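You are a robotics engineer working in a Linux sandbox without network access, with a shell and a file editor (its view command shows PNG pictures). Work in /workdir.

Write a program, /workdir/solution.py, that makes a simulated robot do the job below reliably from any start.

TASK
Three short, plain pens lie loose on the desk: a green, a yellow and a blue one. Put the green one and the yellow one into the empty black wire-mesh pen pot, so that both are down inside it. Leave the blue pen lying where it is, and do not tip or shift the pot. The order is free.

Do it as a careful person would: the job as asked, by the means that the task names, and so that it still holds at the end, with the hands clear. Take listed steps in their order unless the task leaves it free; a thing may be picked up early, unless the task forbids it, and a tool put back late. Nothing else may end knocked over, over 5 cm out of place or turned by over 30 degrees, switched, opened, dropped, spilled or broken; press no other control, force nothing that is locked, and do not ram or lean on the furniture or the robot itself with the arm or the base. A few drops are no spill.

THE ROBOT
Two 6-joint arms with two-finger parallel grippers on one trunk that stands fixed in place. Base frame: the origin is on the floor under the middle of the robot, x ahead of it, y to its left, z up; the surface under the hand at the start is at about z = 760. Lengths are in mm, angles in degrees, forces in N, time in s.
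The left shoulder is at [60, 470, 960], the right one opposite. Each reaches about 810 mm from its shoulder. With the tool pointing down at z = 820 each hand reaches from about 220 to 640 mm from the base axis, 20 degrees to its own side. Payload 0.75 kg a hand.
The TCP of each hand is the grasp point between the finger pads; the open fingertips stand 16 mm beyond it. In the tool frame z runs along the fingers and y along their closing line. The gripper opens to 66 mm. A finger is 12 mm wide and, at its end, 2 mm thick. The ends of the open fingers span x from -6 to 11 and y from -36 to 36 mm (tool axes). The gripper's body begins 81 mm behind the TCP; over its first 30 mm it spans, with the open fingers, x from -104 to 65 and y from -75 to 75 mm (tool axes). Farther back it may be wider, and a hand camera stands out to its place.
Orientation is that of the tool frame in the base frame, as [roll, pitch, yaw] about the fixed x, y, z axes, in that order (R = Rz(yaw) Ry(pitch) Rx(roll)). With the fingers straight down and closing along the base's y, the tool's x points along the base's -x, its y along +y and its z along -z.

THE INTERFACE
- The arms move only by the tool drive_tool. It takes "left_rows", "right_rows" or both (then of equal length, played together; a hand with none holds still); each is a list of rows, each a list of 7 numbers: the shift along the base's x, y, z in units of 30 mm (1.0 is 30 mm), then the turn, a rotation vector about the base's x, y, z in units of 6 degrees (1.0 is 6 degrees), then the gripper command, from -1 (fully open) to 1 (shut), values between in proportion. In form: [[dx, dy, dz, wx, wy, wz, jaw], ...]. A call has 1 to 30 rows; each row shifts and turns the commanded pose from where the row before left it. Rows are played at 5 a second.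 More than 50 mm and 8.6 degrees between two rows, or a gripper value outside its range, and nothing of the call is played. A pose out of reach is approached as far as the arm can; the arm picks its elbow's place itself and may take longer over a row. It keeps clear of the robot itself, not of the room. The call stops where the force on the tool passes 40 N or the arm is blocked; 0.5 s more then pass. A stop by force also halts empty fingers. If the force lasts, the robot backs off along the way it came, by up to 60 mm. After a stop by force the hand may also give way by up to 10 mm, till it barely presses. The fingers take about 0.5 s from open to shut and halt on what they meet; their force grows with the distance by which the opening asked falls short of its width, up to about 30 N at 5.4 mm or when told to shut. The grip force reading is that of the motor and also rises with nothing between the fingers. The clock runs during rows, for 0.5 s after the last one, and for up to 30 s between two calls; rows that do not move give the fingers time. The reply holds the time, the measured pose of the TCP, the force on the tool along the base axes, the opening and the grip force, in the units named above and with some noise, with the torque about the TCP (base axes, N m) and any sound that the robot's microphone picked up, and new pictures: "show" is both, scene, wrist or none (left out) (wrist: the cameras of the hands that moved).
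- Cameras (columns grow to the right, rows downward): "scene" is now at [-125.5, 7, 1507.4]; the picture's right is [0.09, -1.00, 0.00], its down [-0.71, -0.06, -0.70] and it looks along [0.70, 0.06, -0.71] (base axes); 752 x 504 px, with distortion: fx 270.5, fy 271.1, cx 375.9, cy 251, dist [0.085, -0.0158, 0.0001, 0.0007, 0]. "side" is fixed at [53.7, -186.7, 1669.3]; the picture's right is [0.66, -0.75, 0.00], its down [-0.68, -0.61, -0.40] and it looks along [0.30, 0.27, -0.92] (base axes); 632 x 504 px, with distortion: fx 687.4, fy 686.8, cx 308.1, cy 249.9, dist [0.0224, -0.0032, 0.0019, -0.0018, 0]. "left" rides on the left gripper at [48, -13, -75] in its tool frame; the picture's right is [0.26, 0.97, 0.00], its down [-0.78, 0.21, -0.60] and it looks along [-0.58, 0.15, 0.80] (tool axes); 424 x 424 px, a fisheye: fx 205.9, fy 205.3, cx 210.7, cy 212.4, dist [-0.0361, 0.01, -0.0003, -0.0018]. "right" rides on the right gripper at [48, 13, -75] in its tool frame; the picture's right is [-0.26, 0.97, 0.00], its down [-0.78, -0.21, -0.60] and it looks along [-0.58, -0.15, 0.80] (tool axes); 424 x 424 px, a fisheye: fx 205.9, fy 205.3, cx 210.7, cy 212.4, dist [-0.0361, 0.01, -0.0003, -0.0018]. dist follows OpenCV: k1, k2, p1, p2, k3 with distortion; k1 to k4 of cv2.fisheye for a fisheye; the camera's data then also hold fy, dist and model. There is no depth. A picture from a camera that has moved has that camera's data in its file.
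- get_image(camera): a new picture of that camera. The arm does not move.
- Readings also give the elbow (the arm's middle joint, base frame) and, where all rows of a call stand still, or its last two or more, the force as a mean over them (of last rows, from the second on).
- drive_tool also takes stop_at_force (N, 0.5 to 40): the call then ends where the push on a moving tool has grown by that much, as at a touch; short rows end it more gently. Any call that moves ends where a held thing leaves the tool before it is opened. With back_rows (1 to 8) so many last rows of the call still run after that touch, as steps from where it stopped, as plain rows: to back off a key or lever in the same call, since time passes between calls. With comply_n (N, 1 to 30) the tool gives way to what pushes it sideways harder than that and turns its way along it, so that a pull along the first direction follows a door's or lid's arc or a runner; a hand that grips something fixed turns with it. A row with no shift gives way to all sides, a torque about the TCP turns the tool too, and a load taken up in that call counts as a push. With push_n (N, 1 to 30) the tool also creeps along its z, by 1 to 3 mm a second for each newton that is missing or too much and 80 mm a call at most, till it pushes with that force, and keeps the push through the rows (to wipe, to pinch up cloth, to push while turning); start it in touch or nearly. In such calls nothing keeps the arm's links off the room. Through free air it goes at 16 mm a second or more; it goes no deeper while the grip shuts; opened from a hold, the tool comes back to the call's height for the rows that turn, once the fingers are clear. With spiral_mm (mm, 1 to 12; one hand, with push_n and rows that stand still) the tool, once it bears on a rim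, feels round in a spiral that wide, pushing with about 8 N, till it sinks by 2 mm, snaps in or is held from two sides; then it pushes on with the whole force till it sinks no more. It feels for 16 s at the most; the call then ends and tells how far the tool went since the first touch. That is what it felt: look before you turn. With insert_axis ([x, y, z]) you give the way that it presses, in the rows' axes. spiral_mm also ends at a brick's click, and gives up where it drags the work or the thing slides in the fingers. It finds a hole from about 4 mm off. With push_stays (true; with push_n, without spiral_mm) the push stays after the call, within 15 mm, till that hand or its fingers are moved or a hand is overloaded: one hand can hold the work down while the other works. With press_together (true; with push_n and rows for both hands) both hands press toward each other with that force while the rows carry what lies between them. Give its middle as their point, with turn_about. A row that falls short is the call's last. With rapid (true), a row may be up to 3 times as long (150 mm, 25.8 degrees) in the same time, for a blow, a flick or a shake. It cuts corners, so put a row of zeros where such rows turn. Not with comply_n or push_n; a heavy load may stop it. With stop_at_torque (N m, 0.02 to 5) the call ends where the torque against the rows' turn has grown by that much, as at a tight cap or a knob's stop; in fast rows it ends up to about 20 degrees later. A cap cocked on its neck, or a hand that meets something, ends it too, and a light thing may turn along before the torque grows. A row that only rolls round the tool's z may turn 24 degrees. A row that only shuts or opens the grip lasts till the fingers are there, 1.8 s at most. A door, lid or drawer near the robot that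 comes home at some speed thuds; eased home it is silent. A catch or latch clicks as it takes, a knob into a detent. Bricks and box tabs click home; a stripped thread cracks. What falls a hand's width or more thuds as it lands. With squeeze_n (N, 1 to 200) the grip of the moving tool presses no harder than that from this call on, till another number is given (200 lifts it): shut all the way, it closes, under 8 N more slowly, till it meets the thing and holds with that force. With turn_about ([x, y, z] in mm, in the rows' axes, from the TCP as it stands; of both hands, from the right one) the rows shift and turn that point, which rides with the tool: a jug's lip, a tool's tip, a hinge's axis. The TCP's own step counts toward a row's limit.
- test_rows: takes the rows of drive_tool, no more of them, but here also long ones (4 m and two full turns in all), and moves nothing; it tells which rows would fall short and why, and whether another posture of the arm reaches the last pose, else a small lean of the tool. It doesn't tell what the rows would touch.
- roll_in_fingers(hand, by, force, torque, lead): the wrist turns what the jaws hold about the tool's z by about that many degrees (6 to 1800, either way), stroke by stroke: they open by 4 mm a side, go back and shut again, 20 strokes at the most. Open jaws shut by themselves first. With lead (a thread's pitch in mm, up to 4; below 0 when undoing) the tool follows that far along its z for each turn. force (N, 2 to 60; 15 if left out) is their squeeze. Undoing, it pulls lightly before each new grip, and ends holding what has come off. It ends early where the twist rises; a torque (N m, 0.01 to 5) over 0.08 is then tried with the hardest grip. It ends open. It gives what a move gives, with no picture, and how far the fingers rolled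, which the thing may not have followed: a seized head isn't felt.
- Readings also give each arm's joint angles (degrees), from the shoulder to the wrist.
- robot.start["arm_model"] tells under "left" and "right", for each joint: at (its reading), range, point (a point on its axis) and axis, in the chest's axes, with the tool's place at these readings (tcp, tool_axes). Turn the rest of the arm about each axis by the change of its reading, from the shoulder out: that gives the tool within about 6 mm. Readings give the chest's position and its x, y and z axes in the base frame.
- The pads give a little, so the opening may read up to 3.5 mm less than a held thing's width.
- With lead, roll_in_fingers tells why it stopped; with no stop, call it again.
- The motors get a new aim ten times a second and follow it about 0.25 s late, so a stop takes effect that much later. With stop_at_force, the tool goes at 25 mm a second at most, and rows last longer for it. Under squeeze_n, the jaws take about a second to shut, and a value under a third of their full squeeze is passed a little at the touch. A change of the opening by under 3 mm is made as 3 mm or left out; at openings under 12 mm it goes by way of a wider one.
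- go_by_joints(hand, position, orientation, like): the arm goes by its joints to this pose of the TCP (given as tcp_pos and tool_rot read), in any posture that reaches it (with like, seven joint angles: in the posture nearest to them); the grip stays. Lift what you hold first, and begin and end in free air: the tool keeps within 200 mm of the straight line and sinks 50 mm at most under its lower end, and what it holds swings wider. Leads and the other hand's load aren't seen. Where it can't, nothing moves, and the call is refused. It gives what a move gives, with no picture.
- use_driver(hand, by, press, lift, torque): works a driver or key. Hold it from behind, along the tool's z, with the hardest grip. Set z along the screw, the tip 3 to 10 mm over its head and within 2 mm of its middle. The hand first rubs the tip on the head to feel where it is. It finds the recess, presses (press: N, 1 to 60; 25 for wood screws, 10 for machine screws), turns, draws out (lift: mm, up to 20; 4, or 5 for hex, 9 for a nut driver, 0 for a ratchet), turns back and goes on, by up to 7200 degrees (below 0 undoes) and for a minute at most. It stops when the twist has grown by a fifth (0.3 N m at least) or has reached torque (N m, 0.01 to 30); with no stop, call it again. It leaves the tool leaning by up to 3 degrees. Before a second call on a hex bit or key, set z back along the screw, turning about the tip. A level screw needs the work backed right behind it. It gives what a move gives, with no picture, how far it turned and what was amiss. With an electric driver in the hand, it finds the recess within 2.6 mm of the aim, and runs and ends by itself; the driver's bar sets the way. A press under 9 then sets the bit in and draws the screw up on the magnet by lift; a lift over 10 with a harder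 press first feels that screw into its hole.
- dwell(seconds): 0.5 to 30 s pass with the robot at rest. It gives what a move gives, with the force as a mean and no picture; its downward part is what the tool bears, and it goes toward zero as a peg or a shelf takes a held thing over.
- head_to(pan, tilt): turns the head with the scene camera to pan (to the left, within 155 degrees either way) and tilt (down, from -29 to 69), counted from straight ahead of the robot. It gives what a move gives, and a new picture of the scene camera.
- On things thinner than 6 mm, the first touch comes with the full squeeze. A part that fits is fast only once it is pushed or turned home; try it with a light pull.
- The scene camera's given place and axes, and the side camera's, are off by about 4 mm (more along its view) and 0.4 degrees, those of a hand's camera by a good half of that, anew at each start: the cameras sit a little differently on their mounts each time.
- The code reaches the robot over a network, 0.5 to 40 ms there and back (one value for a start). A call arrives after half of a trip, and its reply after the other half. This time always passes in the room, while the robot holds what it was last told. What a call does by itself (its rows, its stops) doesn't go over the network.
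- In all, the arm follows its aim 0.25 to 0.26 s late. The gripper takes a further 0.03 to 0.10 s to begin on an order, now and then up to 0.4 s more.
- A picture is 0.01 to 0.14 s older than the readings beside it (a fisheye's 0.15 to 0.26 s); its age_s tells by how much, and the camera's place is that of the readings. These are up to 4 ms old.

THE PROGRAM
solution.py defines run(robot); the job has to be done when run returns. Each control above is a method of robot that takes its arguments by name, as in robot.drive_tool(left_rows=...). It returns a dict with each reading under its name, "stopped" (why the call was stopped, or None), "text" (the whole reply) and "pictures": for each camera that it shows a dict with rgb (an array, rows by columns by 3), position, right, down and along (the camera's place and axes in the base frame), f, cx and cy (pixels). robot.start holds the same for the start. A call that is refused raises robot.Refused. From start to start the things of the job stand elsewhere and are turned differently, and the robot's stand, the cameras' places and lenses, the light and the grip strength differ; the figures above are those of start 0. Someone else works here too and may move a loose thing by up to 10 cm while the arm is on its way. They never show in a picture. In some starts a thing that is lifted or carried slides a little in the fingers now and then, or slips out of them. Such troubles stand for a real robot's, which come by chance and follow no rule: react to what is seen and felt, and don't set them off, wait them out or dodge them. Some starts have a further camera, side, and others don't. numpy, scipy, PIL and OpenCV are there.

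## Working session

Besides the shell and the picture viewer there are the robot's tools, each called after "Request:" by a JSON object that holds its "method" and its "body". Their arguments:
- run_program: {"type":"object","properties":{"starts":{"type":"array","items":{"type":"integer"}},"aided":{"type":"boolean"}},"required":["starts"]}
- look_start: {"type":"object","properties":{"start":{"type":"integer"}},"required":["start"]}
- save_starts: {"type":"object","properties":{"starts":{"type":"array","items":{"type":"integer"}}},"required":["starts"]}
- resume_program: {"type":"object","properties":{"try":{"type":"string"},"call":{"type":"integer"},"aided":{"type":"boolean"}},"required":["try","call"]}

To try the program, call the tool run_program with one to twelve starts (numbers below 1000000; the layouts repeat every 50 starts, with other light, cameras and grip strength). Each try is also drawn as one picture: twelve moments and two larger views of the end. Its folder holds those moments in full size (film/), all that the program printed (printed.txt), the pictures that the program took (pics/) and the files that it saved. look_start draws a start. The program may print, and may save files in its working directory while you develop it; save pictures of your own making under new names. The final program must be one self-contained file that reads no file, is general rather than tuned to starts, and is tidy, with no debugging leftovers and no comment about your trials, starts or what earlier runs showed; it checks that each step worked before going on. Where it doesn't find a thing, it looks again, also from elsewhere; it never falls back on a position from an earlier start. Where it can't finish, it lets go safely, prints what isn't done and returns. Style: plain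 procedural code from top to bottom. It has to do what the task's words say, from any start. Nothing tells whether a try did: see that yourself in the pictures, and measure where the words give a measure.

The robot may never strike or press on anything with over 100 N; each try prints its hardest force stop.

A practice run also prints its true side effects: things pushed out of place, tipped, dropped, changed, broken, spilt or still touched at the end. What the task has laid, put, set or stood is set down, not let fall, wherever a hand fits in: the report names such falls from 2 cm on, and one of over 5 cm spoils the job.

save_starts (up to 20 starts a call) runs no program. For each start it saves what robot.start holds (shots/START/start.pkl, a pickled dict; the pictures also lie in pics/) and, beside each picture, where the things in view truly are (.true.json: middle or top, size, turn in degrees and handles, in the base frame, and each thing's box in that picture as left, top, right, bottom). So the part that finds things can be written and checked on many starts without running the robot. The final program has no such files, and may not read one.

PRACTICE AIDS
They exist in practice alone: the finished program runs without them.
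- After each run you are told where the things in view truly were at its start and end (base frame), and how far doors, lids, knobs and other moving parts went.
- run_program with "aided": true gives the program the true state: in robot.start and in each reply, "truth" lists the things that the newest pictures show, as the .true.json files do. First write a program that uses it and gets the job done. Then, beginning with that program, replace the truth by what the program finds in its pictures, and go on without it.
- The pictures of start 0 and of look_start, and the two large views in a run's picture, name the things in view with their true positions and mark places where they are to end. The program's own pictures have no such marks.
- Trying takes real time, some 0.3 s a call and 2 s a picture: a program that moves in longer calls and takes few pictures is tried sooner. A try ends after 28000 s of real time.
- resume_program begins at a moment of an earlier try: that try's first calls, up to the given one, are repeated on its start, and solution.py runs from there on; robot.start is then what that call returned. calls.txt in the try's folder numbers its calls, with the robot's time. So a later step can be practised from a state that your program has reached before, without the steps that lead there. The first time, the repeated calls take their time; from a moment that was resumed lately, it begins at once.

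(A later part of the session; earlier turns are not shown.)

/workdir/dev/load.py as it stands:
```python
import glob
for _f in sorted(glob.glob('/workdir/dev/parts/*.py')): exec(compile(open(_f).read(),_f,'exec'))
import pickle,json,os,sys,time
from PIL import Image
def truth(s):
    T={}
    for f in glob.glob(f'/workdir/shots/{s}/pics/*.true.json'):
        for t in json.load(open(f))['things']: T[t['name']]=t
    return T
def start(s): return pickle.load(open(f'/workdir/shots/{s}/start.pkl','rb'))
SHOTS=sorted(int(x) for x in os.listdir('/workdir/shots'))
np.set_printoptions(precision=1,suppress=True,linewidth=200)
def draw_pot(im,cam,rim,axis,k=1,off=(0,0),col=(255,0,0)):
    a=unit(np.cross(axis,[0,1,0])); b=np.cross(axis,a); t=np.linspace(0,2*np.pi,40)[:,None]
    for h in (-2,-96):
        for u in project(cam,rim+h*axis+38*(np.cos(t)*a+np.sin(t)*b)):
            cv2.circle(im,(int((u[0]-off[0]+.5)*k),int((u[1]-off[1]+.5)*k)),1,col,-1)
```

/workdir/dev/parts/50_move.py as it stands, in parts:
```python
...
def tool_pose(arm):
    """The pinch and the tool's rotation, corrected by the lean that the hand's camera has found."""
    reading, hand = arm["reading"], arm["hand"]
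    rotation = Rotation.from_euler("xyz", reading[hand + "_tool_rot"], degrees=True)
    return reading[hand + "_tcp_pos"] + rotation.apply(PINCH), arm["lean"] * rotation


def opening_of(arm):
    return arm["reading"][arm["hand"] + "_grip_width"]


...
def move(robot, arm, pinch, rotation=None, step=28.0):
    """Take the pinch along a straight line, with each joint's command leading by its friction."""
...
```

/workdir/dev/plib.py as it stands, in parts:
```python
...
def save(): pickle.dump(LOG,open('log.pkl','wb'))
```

View /workdir/v/a.png

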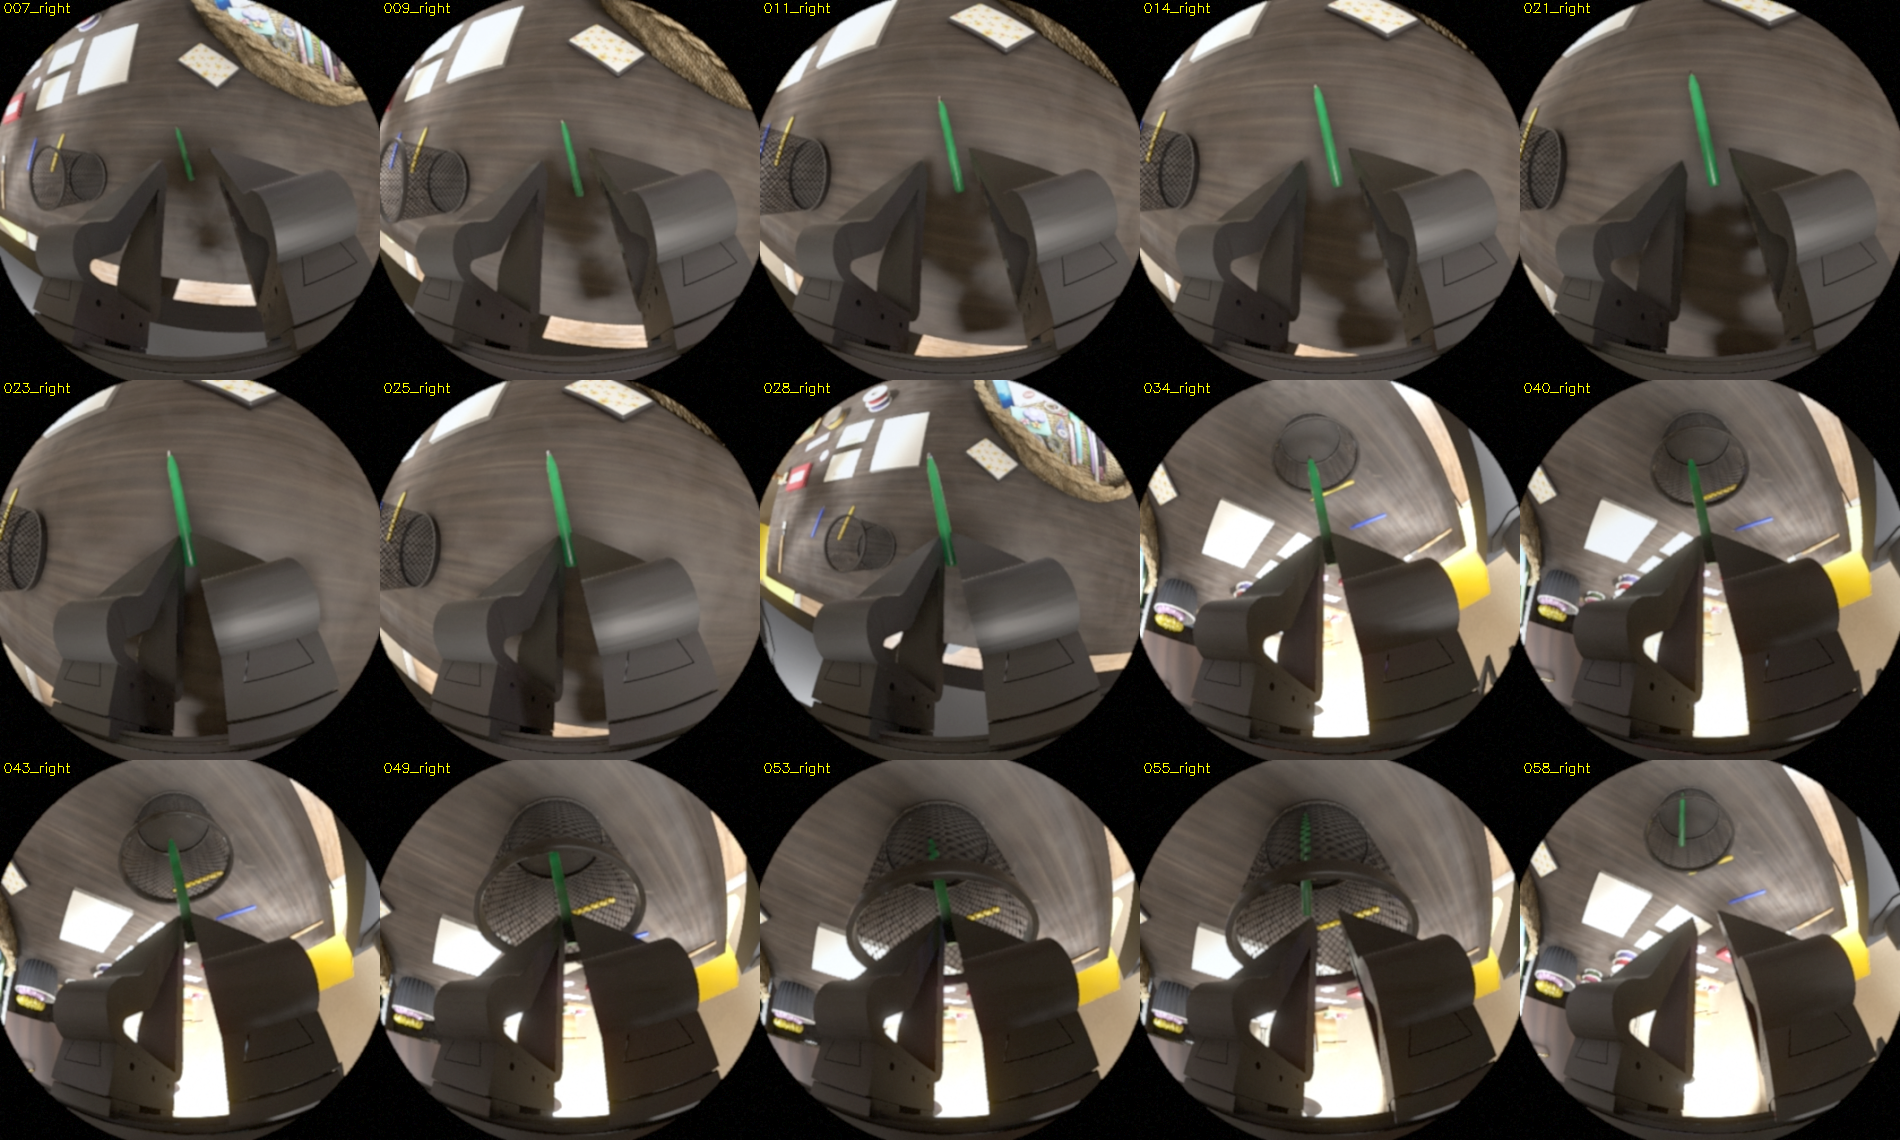

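View /workdir/start0/pics/000_scene.png

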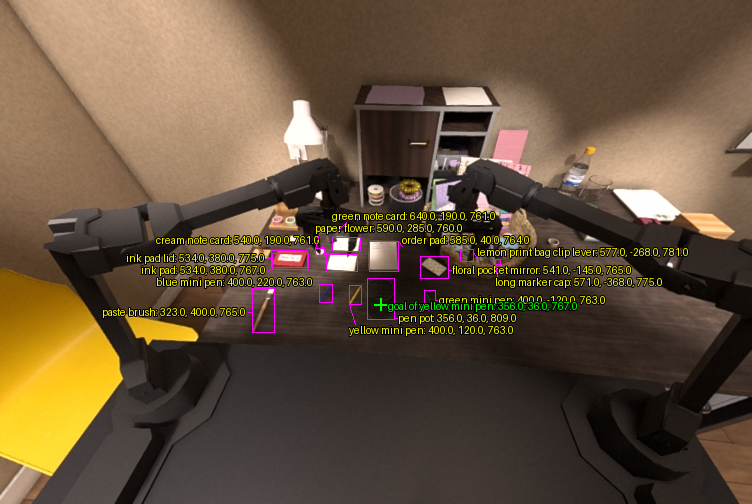

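```bash
cd /workdir && cp -r dev/parts dev/parts_v1 && 
cat > dev/parts/10_const.py <<'EOF'
"""Put the green and the yellow pen into the wire-mesh pen pot.

The fingers fit only a little way into the pot. So each pen is taken by one end
with the hand at a slant, turned to hang down, lowered until its free end is
just over the pot's floor, and let go there. The head camera tells roughly where
things are; the cameras on the hands confirm them and guide every close move.

Lengths are in mm, angles in degrees, places in the base frame unless noted.
"""
import cv2
import numpy as np
from scipy.spatial.transform import Rotation

WANTED = ("green", "yellow")
COLOURS = WANTED + ("blue",)
ROUNDS = 9   # how often a pen may be gone for, in all

UP = np.array([0.0, 0.0, 1.0])
DESK_Z = 760.0
DESK_AREA = ((210.0, 640.0), (-440.0, 440.0))   # the x and y range that is searched
PEN_LENGTH, PEN_RADIUS = 80.0, 3.5
POT_HEIGHT, POT_RADIUS, POT_WIRE = 98.0, 40.0, 2.0   # wire: half the rim's thickness
PEN_Z, RIM_Z = DESK_Z + PEN_RADIUS, DESK_Z + POT_HEIGHT

CARRY_Z = RIM_Z + 100.0   # the pinch's height at which a hanging pen clears the pot
PICK_OPENING, RELEASE_OPENING = 22.0, 13.0
RIM_GAP = 8.0   # kept between the fingers and the rim


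class Trouble(Exception):
    """A step didn't work; the message says what was seen or felt."""
EOF
cat > dev/parts/20_cam.py <<'EOF'


# ---------------------------------------------------------------- pictures

def unit(v):
    return v / (np.linalg.norm(v, axis=-1, keepdims=True) + 1e-12)


def level(angle):
    """The horizontal unit vector with this heading."""
    a = np.radians(angle)
    return np.stack([np.cos(a), np.sin(a), np.zeros_like(a)], axis=-1)


def heading_of(v):
    return np.degrees(np.arctan2(v[1], v[0]))


def apart(a, b):
    """The distance between places, seen from above."""
    return np.linalg.norm((a - b)[..., :2], axis=-1)


def around(point, reach):
    return (point[0] - reach, point[0] + reach), (point[1] - reach, point[1] + reach)


def grid_over(area, step, z):
    (x0, x1), (y0, y1) = area
    x, y = np.meshgrid(np.arange(x0, x1, step), np.arange(y0, y1, step), indexing="ij")
    return np.stack([x, y, np.full_like(x, z)], axis=-1)


def project(cam, points):
    """Pixels of points in a picture."""
    q = (points - cam["position"]) @ np.array([cam["right"], cam["down"], cam["along"]]).T
    x, y, z = q[..., 0], q[..., 1], q[..., 2]
    k = cam.get("dist", np.zeros(5))
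    if cam.get("model") == "fisheye":
        r = np.hypot(x, y) + 1e-9
        angle = np.minimum(np.arctan2(r, z), 1.4)
        s = angle * np.polyval([k[3], k[2], k[1], k[0], 1.0], angle ** 2) / r
        a, b = x * s, y * s
    else:
        x, y = x / np.maximum(z, 1.0), y / np.maximum(z, 1.0)
        r2 = np.minimum(x * x + y * y, 3.0)
        s = np.polyval([k[4], k[1], k[0], 1.0], r2)
        a = x * s + 2 * k[2] * x * y + k[3] * (r2 + 2 * x * x)
        b = y * s + 2 * k[3] * x * y + k[2] * (r2 + 2 * y * y)
    return np.stack([cam["cx"] + cam["f"] * a, cam["cy"] + cam.get("fy", cam["f"]) * b], axis=-1)


def sample(cam, image, points):
    """Values of an image at a 2-D array of points; NaN where the camera doesn't see them."""
    uv = project(cam, points).astype(np.float32)
    values = cv2.remap(image, uv, None, cv2.INTER_LINEAR, borderValue=(np.nan,) * 4)
    if cam.get("model") == "fisheye":
        values[np.hypot(uv[..., 0] - cam["cx"], uv[..., 1] - cam["cy"]) > 0.495 * len(image)] = np.nan
    return values


def shade_of(cam, gap):
    """Log brightness, blurred to suit samples that lie gap pixels from an edge."""
    grey = cam["rgb"].astype(np.float32).mean(axis=2)
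    return cv2.GaussianBlur(np.log(grey + 8.0), (0, 0), 0.55 * gap)


def beside_line(cam, image, points, tangent, outward, offsets):
    """Samples beside a line, one for each offset (mm, pixels) toward its outward side."""
    sight = points - cam["position"]
    normal = unit(np.cross(tangent, sight))
    normal *= np.sign(np.sum(normal * outward, axis=-1, keepdims=True))
    pixel = np.linalg.norm(sight, axis=-1, keepdims=True) / cam["f"]
    return [sample(cam, image, points + (mm + px * pixel) * normal) for mm, px in offsets]


def climb(scores_of, mean, spread, per_pixel, gaps):
    """The parameters that score best, and their score: random tries, narrowed from coarse to fine."""
    random = np.random.default_rng(0)
    cover = np.diag(np.square(spread))
    for gap in gaps:
        cover = cover + np.diag(np.square(gap * np.array(per_pixel)))
        for _ in range(5):
            tries = random.multivariate_normal(mean, cover, 400)
            scores = scores_of(tries, gap)
            best = tries[np.argsort(-scores)[:30]]
            mean, cover = best.mean(axis=0), 0.3 * cover + np.cov(best.T)
    return mean, float(scores.max())
EOF
cat > dev/parts/30_pot.py <<'EOF'


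# ---------------------------------------------------------------- seeing the pot

def pot_scores(cam, rims, axes, gap):
    """How well pots with these rim centres and axes fit a picture, from -1 to 1.

    The pot is darker than what lies behind it all along its outline, and a dark
    line runs round the far side of its floor.
    """
    shade = shade_of(cam, gap)
    if "fingers" in cam:
        shade[cam["fingers"]] = np.nan
    rims, axes = rims[:, None], axes[:, None]
    ring, top, foot = POT_RADIUS - POT_WIRE, -POT_WIRE, POT_WIRE - POT_HEIGHT
    view = cam["position"] - rims
    toward = view - np.sum(view * axes, axis=-1, keepdims=True) * axes
    side = np.arccos(np.minimum(ring / (np.linalg.norm(toward, axis=-1, keepdims=True) + 1e-6), 1.0))
    toward = unit(toward)
    across = np.cross(axes, toward)

    def spread(n):
        return np.linspace(-1.0, 1.0, 2 * n + 1)[None, 1::2, None]

    def probe(angle, height, radius, offsets, upright=False):
        out = np.cos(angle) * toward + np.sin(angle) * across
        tangent = axes if upright else np.cross(axes, out)
        return beside_line(cam, shade, rims + height * axes + radius * out, tangent, out, offsets)

    edge = [(POT_WIRE, gap), (POT_WIRE, -gap)]
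    wall = [(0.0, gap), (0.0, -gap)]
    heights = (top + foot) / 2 + 0.4 * POT_HEIGHT * spread(5)
    outline = [probe(np.pi + (np.pi - side) * spread(30), top, ring, edge),
               probe(side * spread(12), foot, ring, edge),
               probe(side, heights, ring, wall, True),
               probe(-side, heights, ring, wall, True)]
    contrast = [outer - inner for outer, inner in outline]
    outer, line, inner = probe(np.pi + spread(10), foot, ring - POT_WIRE,
                               [(0.0, gap + 1), (0.0, 0.0), (0.0, -gap - 1)])
    votes = np.tanh(np.hstack(contrast + [np.minimum(outer, inner) - line]) / 0.12)
    return np.nansum(votes, axis=1) / np.maximum(np.isfinite(votes).sum(axis=1), 0.7 * votes.shape[1])


def search_pot(cam, area):
    """The rim's centre that fits best for an upright pot on the desk."""
    rims = grid_over(area, 5.0, RIM_Z).reshape(-1, 3)
    distance = np.linalg.norm(rims.mean(axis=0) - cam["position"])
    gap = float(np.clip(4.0 * cam["f"] / distance, 1.3, 4.0))
    scores = [pot_scores(cam, part, np.tile(UP, (len(part), 1)), gap)
              for part in np.array_split(rims, len(rims) // 3000 + 1)]
    return rims[np.concatenate(scores).argmax()]


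def fit_pot(cam, rim, spread, slant):
    """The rim's centre, the pot's axis and the score; spread and slant say how far they may stray."""
    def scores_of(tries, gap):
        return pot_scores(cam, tries[:, :3], unit(np.c_[tries[:, 3:], np.ones(len(tries))]), gap)

    slope = np.radians(slant)
    best, score = climb(scores_of, np.r_[rim, 0.0, 0.0], [spread] * 3 + [slope] * 2,
                        [0.5, 0.5, 0.8] + [slope / 5] * 2, (3.0, 2.0, 1.2))
    return best[:3], unit(np.r_[best[3:], 1.0]), score
EOF
cat > dev/parts/40_shape.py <<'EOF'


# ---------------------------------------------------------------- the hand's shape and reach

PINCH = np.array([0.0, 0.0, 13.0])      # tool frame: where the fingertips hold a pen
CAMERA = np.array([48.0, 0.0, -88.0])   # tool frame, from the pinch, like all that follows
FINGER_EDGES = np.array([[[9.3, 2.5, 3.0], [15.0, 14.4, -25.0]],     # one finger's outline in its
                         [[0.1, 0.1, 3.0], [-18.5, 5.3, -43.0]]])    # hand's picture, when shut


def tool_rotation(heading, tilt, roll=0.0):
    """The hand's camera on the heading's side, the fingers tilted toward it, then rolled about it."""
    return Rotation.from_euler("ZXY", [heading, roll, -tilt], degrees=True) * Rotation.from_euler("x", np.pi)


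def finger_points(opening):
    back = np.arange(0.0, 92.0, 3.0)
    middle = np.interp(back, [0, 65], [3.4, 1.5])
    wide = np.interp(back, [0, 50, 62, 75], [5.3, 20.4, 29, 25])
    thick = opening / 2 + np.interp(back, [0, 50, 60], [1.8, 24.2, 28])
    return np.vstack([np.c_[middle + a * wide, b * thick, 3.0 - back] for a in (-1, 0, 1) for b in (-1, 0, 1)])


def hand_points(opening):
    """Points on the fingers, their rail, the camera and the handle."""
    points = [finger_points(opening)]
    for low, high in (([-30, -72, -125], [30, 72, -94]),
                      ([36, -24, -101], [65, 24, -79]),
                      ([-104, -25, -138], [-40, 25, -94])):
        edges = [np.linspace(a, b, int((b - a) / 14) + 2) for a, b in zip(low, high)]
        points.append(np.stack(np.meshgrid(*edges), axis=-1).reshape(-1, 3))
    return np.vstack(points)


def new_arm(start, hand):
    """What the program keeps about one arm."""
    model = start["arm_model"][hand]
    shoulder, elbow, wrist = np.array(model["point"])[[1, 3, 5]]
    return {"hand": hand,
            "side": 1.0 if hand == "left" else -1.0,
            "shoulder": shoulder + start["chest position"],
            "links": np.linalg.norm([elbow - shoulder, wrist - elbow, model["tcp"] - wrist], axis=1),
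            "lead": np.zeros(6),           # -1 to 1 a joint: the way in which it last moved
            "lean": Rotation.identity(),   # from the tool's rotation as read to the one as seen
            "mount": np.zeros(3),          # from the camera's place as given to the one as seen
            "jaw": -1.0,
            "grasp": None,                 # set while a pen is held
            "reading": start}


def joints_for(arm, pinch, rotation):
    """Bearing, upper arm's slope from upright, elbow's bend and the three wrist angles."""
    upper, fore, hand = arm["links"]
    wrist = pinch - rotation.apply(PINCH + hand * UP) - arm["shoulder"]
    bend = np.arccos(np.clip((wrist @ wrist - upper ** 2 - fore ** 2) / (2 * upper * fore), -1.0, 1.0))
    bearing = np.arctan2(wrist[1], wrist[0])
    slope = np.arctan2(np.hypot(*wrist[:2]), wrist[2]) - np.arctan2(fore * np.sin(bend), upper + fore * np.cos(bend))
    forearm = Rotation.from_euler("ZY", [bearing, slope + bend])
    return np.degrees([bearing, slope, bend, *(forearm.inv() * rotation).as_euler("ZYZ")])


def pose_for(arm, joints):
    upper, fore, hand = arm["links"]
    first = Rotation.from_euler("ZY", joints[:2], degrees=True)
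    second = first * Rotation.from_euler("Y", joints[2], degrees=True)
    rotation = second * Rotation.from_euler("ZYZ", joints[3:], degrees=True)
    wrist = arm["shoulder"] + first.apply(upper * UP) + second.apply(fore * UP)
    return wrist + rotation.apply(PINCH + hand * UP), rotation


def in_reach(arm, pinch, rotation):
    joints = joints_for(arm, pinch, arm["lean"].inv() * rotation)
    return bool(np.all(joints > [-120, -20, 24, -100, 10, -168]) and np.all(joints < [120, 76, 150, 100, 120, 168]))
EOF
cat > dev/t_mount.py <<'EOF'
exec(open('/workdir/dev/load.py').read())
def finger_scores(cam, pinch, rotation, opening, mounts, gap):
    shade = shade_of(cam, gap)
    votes = []
    for mirror in (np.array([1, 1, 1]), np.array([1, -1, 1])):
        edges = rotation.apply(((FINGER_EDGES + [0.0, opening / 2, 0.0]) * mirror).reshape(4, 3)).reshape(2, 2, 3)
        for edge, other in (edges, edges[::-1]):
            points = pinch + np.linspace(*edge, 12) - rotation.apply(mounts)[:, None]
            inward = unit(other.mean(axis=0) + pinch - cam["position"]) - unit(edge.mean(axis=0) + pinch - cam["position"])
            outer, inner = beside_line(cam, shade, points, edge[1] - edge[0], -inward, [(0.0, gap), (0.0, -gap)])
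            votes.append(np.tanh((outer - inner) / 0.8))
    return np.nan_to_num(np.hstack(votes)).mean(axis=1)
for s in (0,2,4,5,7):
    L=pickle.load(open(f'/workdir/runs/012_start{s}/log.pkl','rb'))
    V={'left':[],'right':[]}
    for n,k,r in L:
        if n=='drive_tool': rd=r
        if n=='get_image':
            h=k['camera']; arm={'hand':h,'reading':rd,'lean':Rotation.identity()}
            V[h].append((r['pictures'][h],*tool_pose(arm),opening_of(arm)))
    for h in V:
        t=time.time()
        m,sc=climb(lambda tr,gap: np.mean([finger_scores(*v,tr,gap) for v in V[h][:2]],axis=0),np.zeros(3),[3.]*3,[.2,.2,.4],(8,4,2,1.2))
        print(s,h,m,round(sc,2),round(time.time()-t,2))
EOF
python3 dev/t_mount.py
```

```text
0 left [-4.2  2.6  0.9] 0.67 0.44
0 right [1.4 0.4 1.8] 0.66 0.46
2 left [ 0.3 -2.1 -0.5] 0.77 0.41
2 right [-0.3  1.4 -1.4] 0.66 0.45
4 left [-2.3  0.9  1.8] 0.74 0.32
4 right [-0.7 -0.5 -0.4] 0.6 0.33
5 left [3.  3.7 0.9] 0.56 0.32
5 right [-1.9  1.3 -0.3] 0.66 0.32
7 left [-0.1 -0.5  3.2] 0.71 0.33
7 right [ 3.6  2.8 -5.1] 0.65 0.31
```

```bash
cd /workdir && cat >> dev/t_mount.py <<'EOF'
        if s in(5,):
            for g in (8,4,2,1.2): print('   ',g,np.mean([finger_scores(*v,np.array([m,[5.1,2.1,-4.9]]),g) for v in V[h][:2]],axis=0).round(2).tolist())
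        for spread,gaps in ((5,(8,4,2,1.2)),(5,(12,8,5,3,2,1.2)),(4,(5,3,2,1.2))):
            m,sc=climb(lambda tr,gap: np.mean([finger_scores(*v,tr,gap) for v in V[h][:2]],axis=0),np.zeros(3),[spread]*3,[.3,.3,.6],gaps)
            print('        ',m,round(sc,2),end='')
        print()
EOF
python3 dev/t_mount.py
```

```text
0 left [-4.2  2.6  0.9] 0.67 0.43
         [-4.2  2.6  0.9] 0.67         [-4.2  2.6  0.9] 0.67         [-4.2  2.6  0.9] 0.67
0 right [1.4 0.4 1.8] 0.66 0.45
         [1.4 0.4 1.8] 0.66         [1.5 0.4 1.8] 0.66         [1.4 0.4 1.8] 0.66
2 left [ 0.3 -2.1 -0.5] 0.77 0.43
         [ 0.3 -2.1 -0.5] 0.77         [ 0.3 -2.1 -0.5] 0.77         [ 0.3 -2.1 -0.5] 0.77
2 right [-0.3  1.4 -1.4] 0.66 0.43
         [-0.3  1.4 -1.4] 0.66         [-0.3  1.4 -1.5] 0.66         [-0.3  1.4 -1.4] 0.66
4 left [-2.3  0.9  1.8] 0.74 0.44
         [-2.3  0.9  1.8] 0.74         [-2.3  0.9  1.7] 0.74         [-2.3  0.9  1.8] 0.74
4 right [-0.7 -0.5 -0.4] 0.6 0.39
         [-0.7 -0.5 -0.4] 0.6         [-0.7 -0.5 -0.4] 0.6         [-0.7 -0.5 -0.5] 0.6
5 left [3.  3.7 0.9] 0.56 0.42
    8 [0.7799999713897705, 0.7799999713897705]
    4 [0.7300000190734863, 0.699999988079071]
    2 [0.6600000262260437, 0.6100000143051147]
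    1.2 [0.5600000023841858, 0.5600000023841858]
         [3.  3.7 0.9] 0.56         [3.  3.7 0.9] 0.56         [3.  3.7 0.9] 0.56
5 right [-1.9  1.3 -0.3] 0.66 0.44
    8 [0.7799999713897705, 0.550000011920929]
    4 [0.75, 0.20000000298023224]
    2 [0.7099999785423279, 0.05000000074505806]
    1.2 [0.6600000262260437, 0.019999999552965164]
         [-1.9  1.3 -0.3] 0.66         [-1.9  1.3 -0.3] 0.66         [-1.9  1.3 -0.3] 0.66
7 left [-0.1 -0.5  3.2] 0.71 0.41
         [-0.1 -0.5  3.2] 0.71         [-0.1 -0.5  3.2] 0.71         [-0.1 -0.5  3.2] 0.71
7 right [ 3.6  2.8 -5.1] 0.65 0.46
         [ 3.6  2.8 -5.1] 0.65         [ 3.6  2.8 -5.1] 0.65         [ 3.6  2.8 -5.1] 0.65
```

```bash
cd /workdir && cat > dev/t_mount2.py <<'EOF'
exec(open('/workdir/dev/load.py').read())
L=pickle.load(open('/workdir/runs/012_start5/log.pkl','rb')); V=[]
for n,k,r in L:
    if n=='drive_tool': rd=r
    if n=='get_image' and k['camera']=='left':
        arm={'hand':'left','reading':rd,'lean':Rotation.identity()}
        V.append((r['pictures']['left'],*tool_pose(arm),opening_of(arm)))
tiles=[]
for cam,pinch,rot,w in V:
    k=3; x0,y0=40,120
    im=(255*(cam['rgb'][y0:y0+150,x0:x0+340]/255.)**.55).astype(np.uint8); im=cv2.resize(im,None,fx=k,fy=k,interpolation=cv2.INTER_CUBIC)
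    for m,col in (([3,3.7,.9],(255,0,0)),([5.1,2.1,-4.9],(0,255,0))):
        for mir in ([1,1,1],[1,-1,1]):
            for e in (FINGER_EDGES+[0,w/2,0])*mir:
                for u in project(cam,pinch+rot.apply(np.linspace(*e,12)-m)): cv2.circle(im,(int((u[0]-x0+.5)*k),int((u[1]-y0+.5)*k)),1,col,-1)
    tiles.append(im); print(w,cam['age_s'])
Image.fromarray(np.vstack(tiles)).save('/workdir/v/a.png')
EOF
python3 dev/t_mount2.py
```

```text
65.9 0.166
40.0 0.161
16.0 0.167
```

View /workdir/v/a.png

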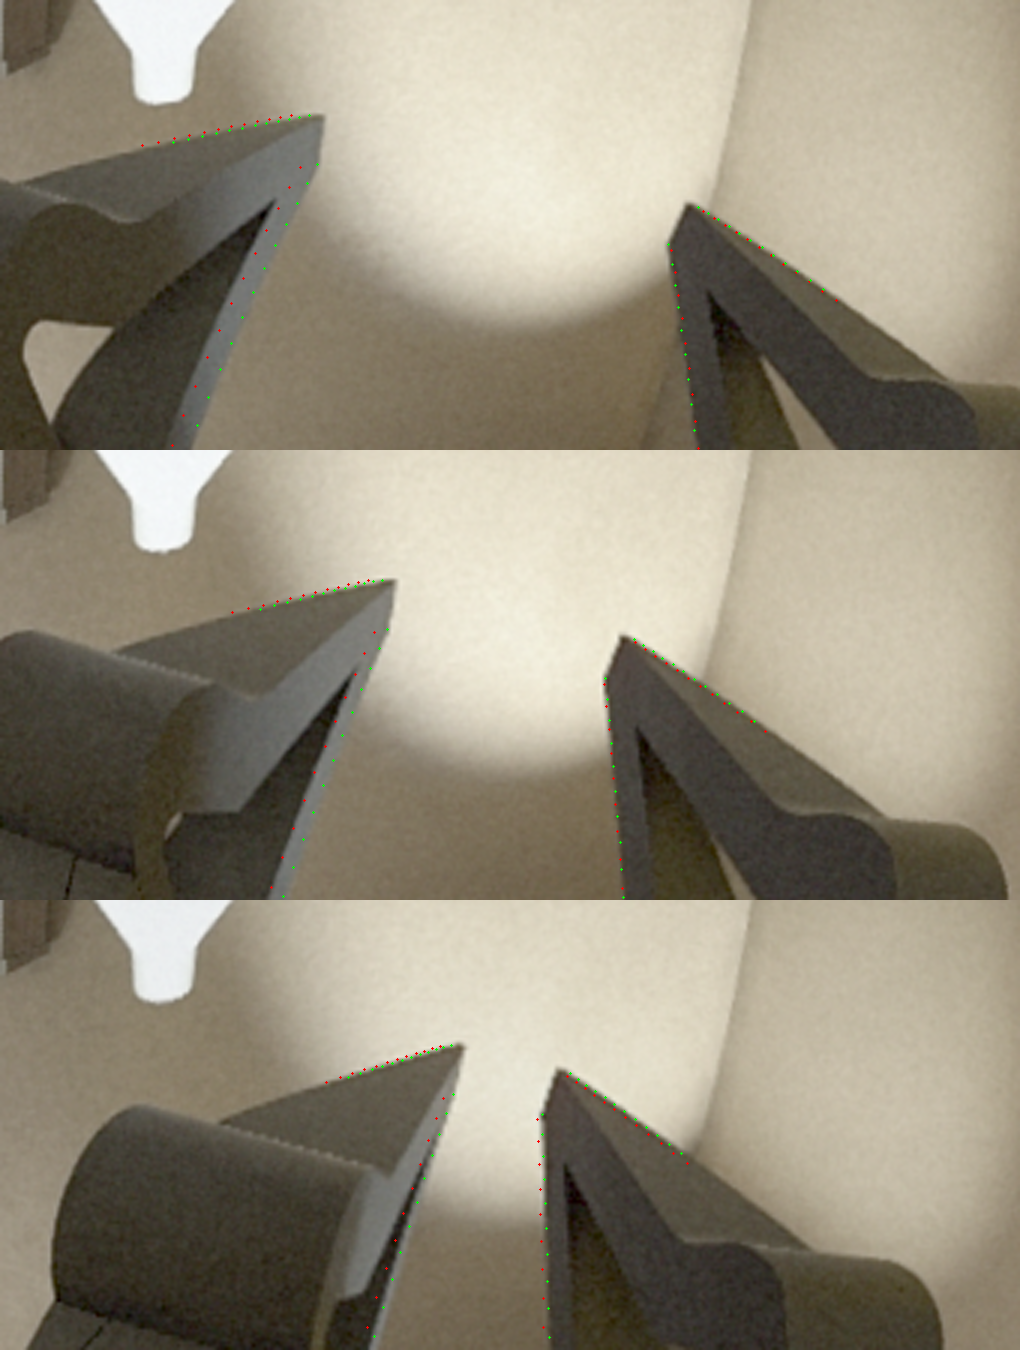

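```bash
cd /workdir && cat > dev/t_mount.py <<'EOF'
exec(open('/workdir/dev/load.py').read())
REF={(0,'left'):(-4.2,2.7,1.7),(0,'right'):(1.3,.3,2.2),(2,'left'):(.2,-2,.4),(2,'right'):(-.4,1.3,-.9),(4,'left'):(-2.4,1,2.3),(4,'right'):(-.9,-.5,-.2),(5,'left'):(5.1,2.1,-4.9),(5,'right'):(-2,1.2,.2),(7,'left'):(-.1,-.3,3.7),(7,'right'):(3.3,2.5,-4.1)}
def finger_scores(cam, pinch, rotation, opening, mounts, gap):
    shade = shade_of(cam, gap)
    votes = []
    for mirror in (1.0, -1.0):
        corners = pinch + rotation.apply((OUT + [0.0, opening / 2, 0.0]) * [1.0, mirror, 1.0])
        sights = unit(corners - cam["position"])
        for i in range(len(corners) - 1):
            points = np.linspace(corners[i], corners[i + 1], 10)[1:-1] - rotation.apply(mounts)[:, None]
            outer, inner = beside_line(cam, shade, points, corners[i + 1] - corners[i], sights[i] - sights.mean(axis=0), [(0.0, gap), (0.0, -gap)])
            votes.append(np.tanh((outer - inner) / SC))
    return np.nan_to_num(np.hstack(votes)).mean(axis=1)
D={}
for s in (0,2,4,5,7):
    L=pickle.load(open(f'/workdir/runs/012_start{s}/log.pkl','rb'))
    for n,k,r in L:
        if n=='drive_tool': rd=r
        if n=='get_image':
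            h=k['camera']; arm={'hand':h,'reading':rd,'lean':Rotation.identity()}
            D.setdefault((s,h),[]).append((r['pictures'][h],*tool_pose(arm),opening_of(arm)))
for SC in (0.8,0.4):
  for OUT in (np.array([[15,14.4,-25],[9.3,2.5,3],[0.1,0.1,3],[-4.3,1.3,-8]]),):
   for sel in ([0,1],[0,1,2],[0,2]):
    E=[];S=[]
    for key,V in D.items():
        m,sc=climb(lambda tr,gap: np.mean([finger_scores(*V[i],tr,gap) for i in sel],axis=0),np.zeros(3),[3.]*3,[.2,.2,.4],(8,4,2,1.2))
        E.append(m-REF[key]); S.append(sc)
    E=np.array(E); print(SC,sel,'mean',E.mean(0),'sd',E.std(0).round(2).tolist(),'max',np.abs(E-E.mean(0)).max(0),'score',round(min(S),2))
EOF
python3 dev/t_mount.py
```

```text
0.8 [0, 1] mean [ 0.8 -0.  -3. ] sd [0.18, 0.27, 0.49] max [0.5 0.4 1.2] score 0.55
0.8 [0, 1, 2] mean [ 0.9 -0.  -3. ] sd [0.2, 0.25, 0.55] max [0.5 0.4 1.4] score 0.51
0.8 [0, 2] mean [ 0.8 -0.  -2.7] sd [0.19, 0.24, 0.47] max [0.5 0.4 1.1] score 0.51
0.4 [0, 1] mean [ 0.9 -0.  -3.6] sd [0.16, 0.32, 0.32] max [0.3 0.5 0.8] score 0.78
0.4 [0, 1, 2] mean [ 1.1 -0.  -3.7] sd [0.16, 0.28, 0.39] max [0.4 0.4 1.1] score 0.74
0.4 [0, 2] mean [ 1.  -0.  -3.4] sd [0.17, 0.23, 0.44] max [0.4 0.3 1.1] score 0.74
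```

```bash
cd /workdir && python3 - <<'EOF'
s=open('dev/t_mount.py').read()
s=s.replace("for OUT in (np.array([[15,14.4,-25],[9.3,2.5,3],[0.1,0.1,3],[-4.3,1.3,-8]]),):","for OUT in (np.array([[15,14.4,-25],[8.9,1.6,5],[0.1,0.1,3],[-4.3,1.3,-8]]),np.array([[15,14.4,-25],[9.3,2.5,3],[9.3,0.1,3],[0.1,0.1,3],[-4.3,1.3,-8]]),np.array([[15,14.4,-25],[8.8,1.4,5.6],[0.1,0.1,3],[-4.3,1.3,-8]]),np.array([[15,14.4,-25],[9.3,2.0,3],[9.0,0.3,3],[0.1,0.1,3],[-4.3,1.3,-8]]),):").replace("for sel in ([0,1],[0,1,2],[0,2]):","for sel in ([0,1],):").replace("(0.8,0.4)","(0.4,)")
open('dev/t_mount.py','w').write(s)
EOF
python3 dev/t_mount.py
```

```text
0.4 [0, 1] mean [ 0.4  0.  -1.8] sd [0.14, 0.28, 0.26] max [0.3 0.5 0.7] score 0.83
0.4 [0, 1] mean [-0.   0.  -0.6] sd [0.14, 0.12, 0.24] max [0.3 0.2 0.6] score 0.83
0.4 [0, 1] mean [ 0.3  0.  -1.3] sd [0.16, 0.26, 0.41] max [0.4 0.5 0.9] score 0.83
0.4 [0, 1] mean [ 0.   0.  -1.1] sd [0.17, 0.15, 0.34] max [0.4 0.3 0.8] score 0.83
```

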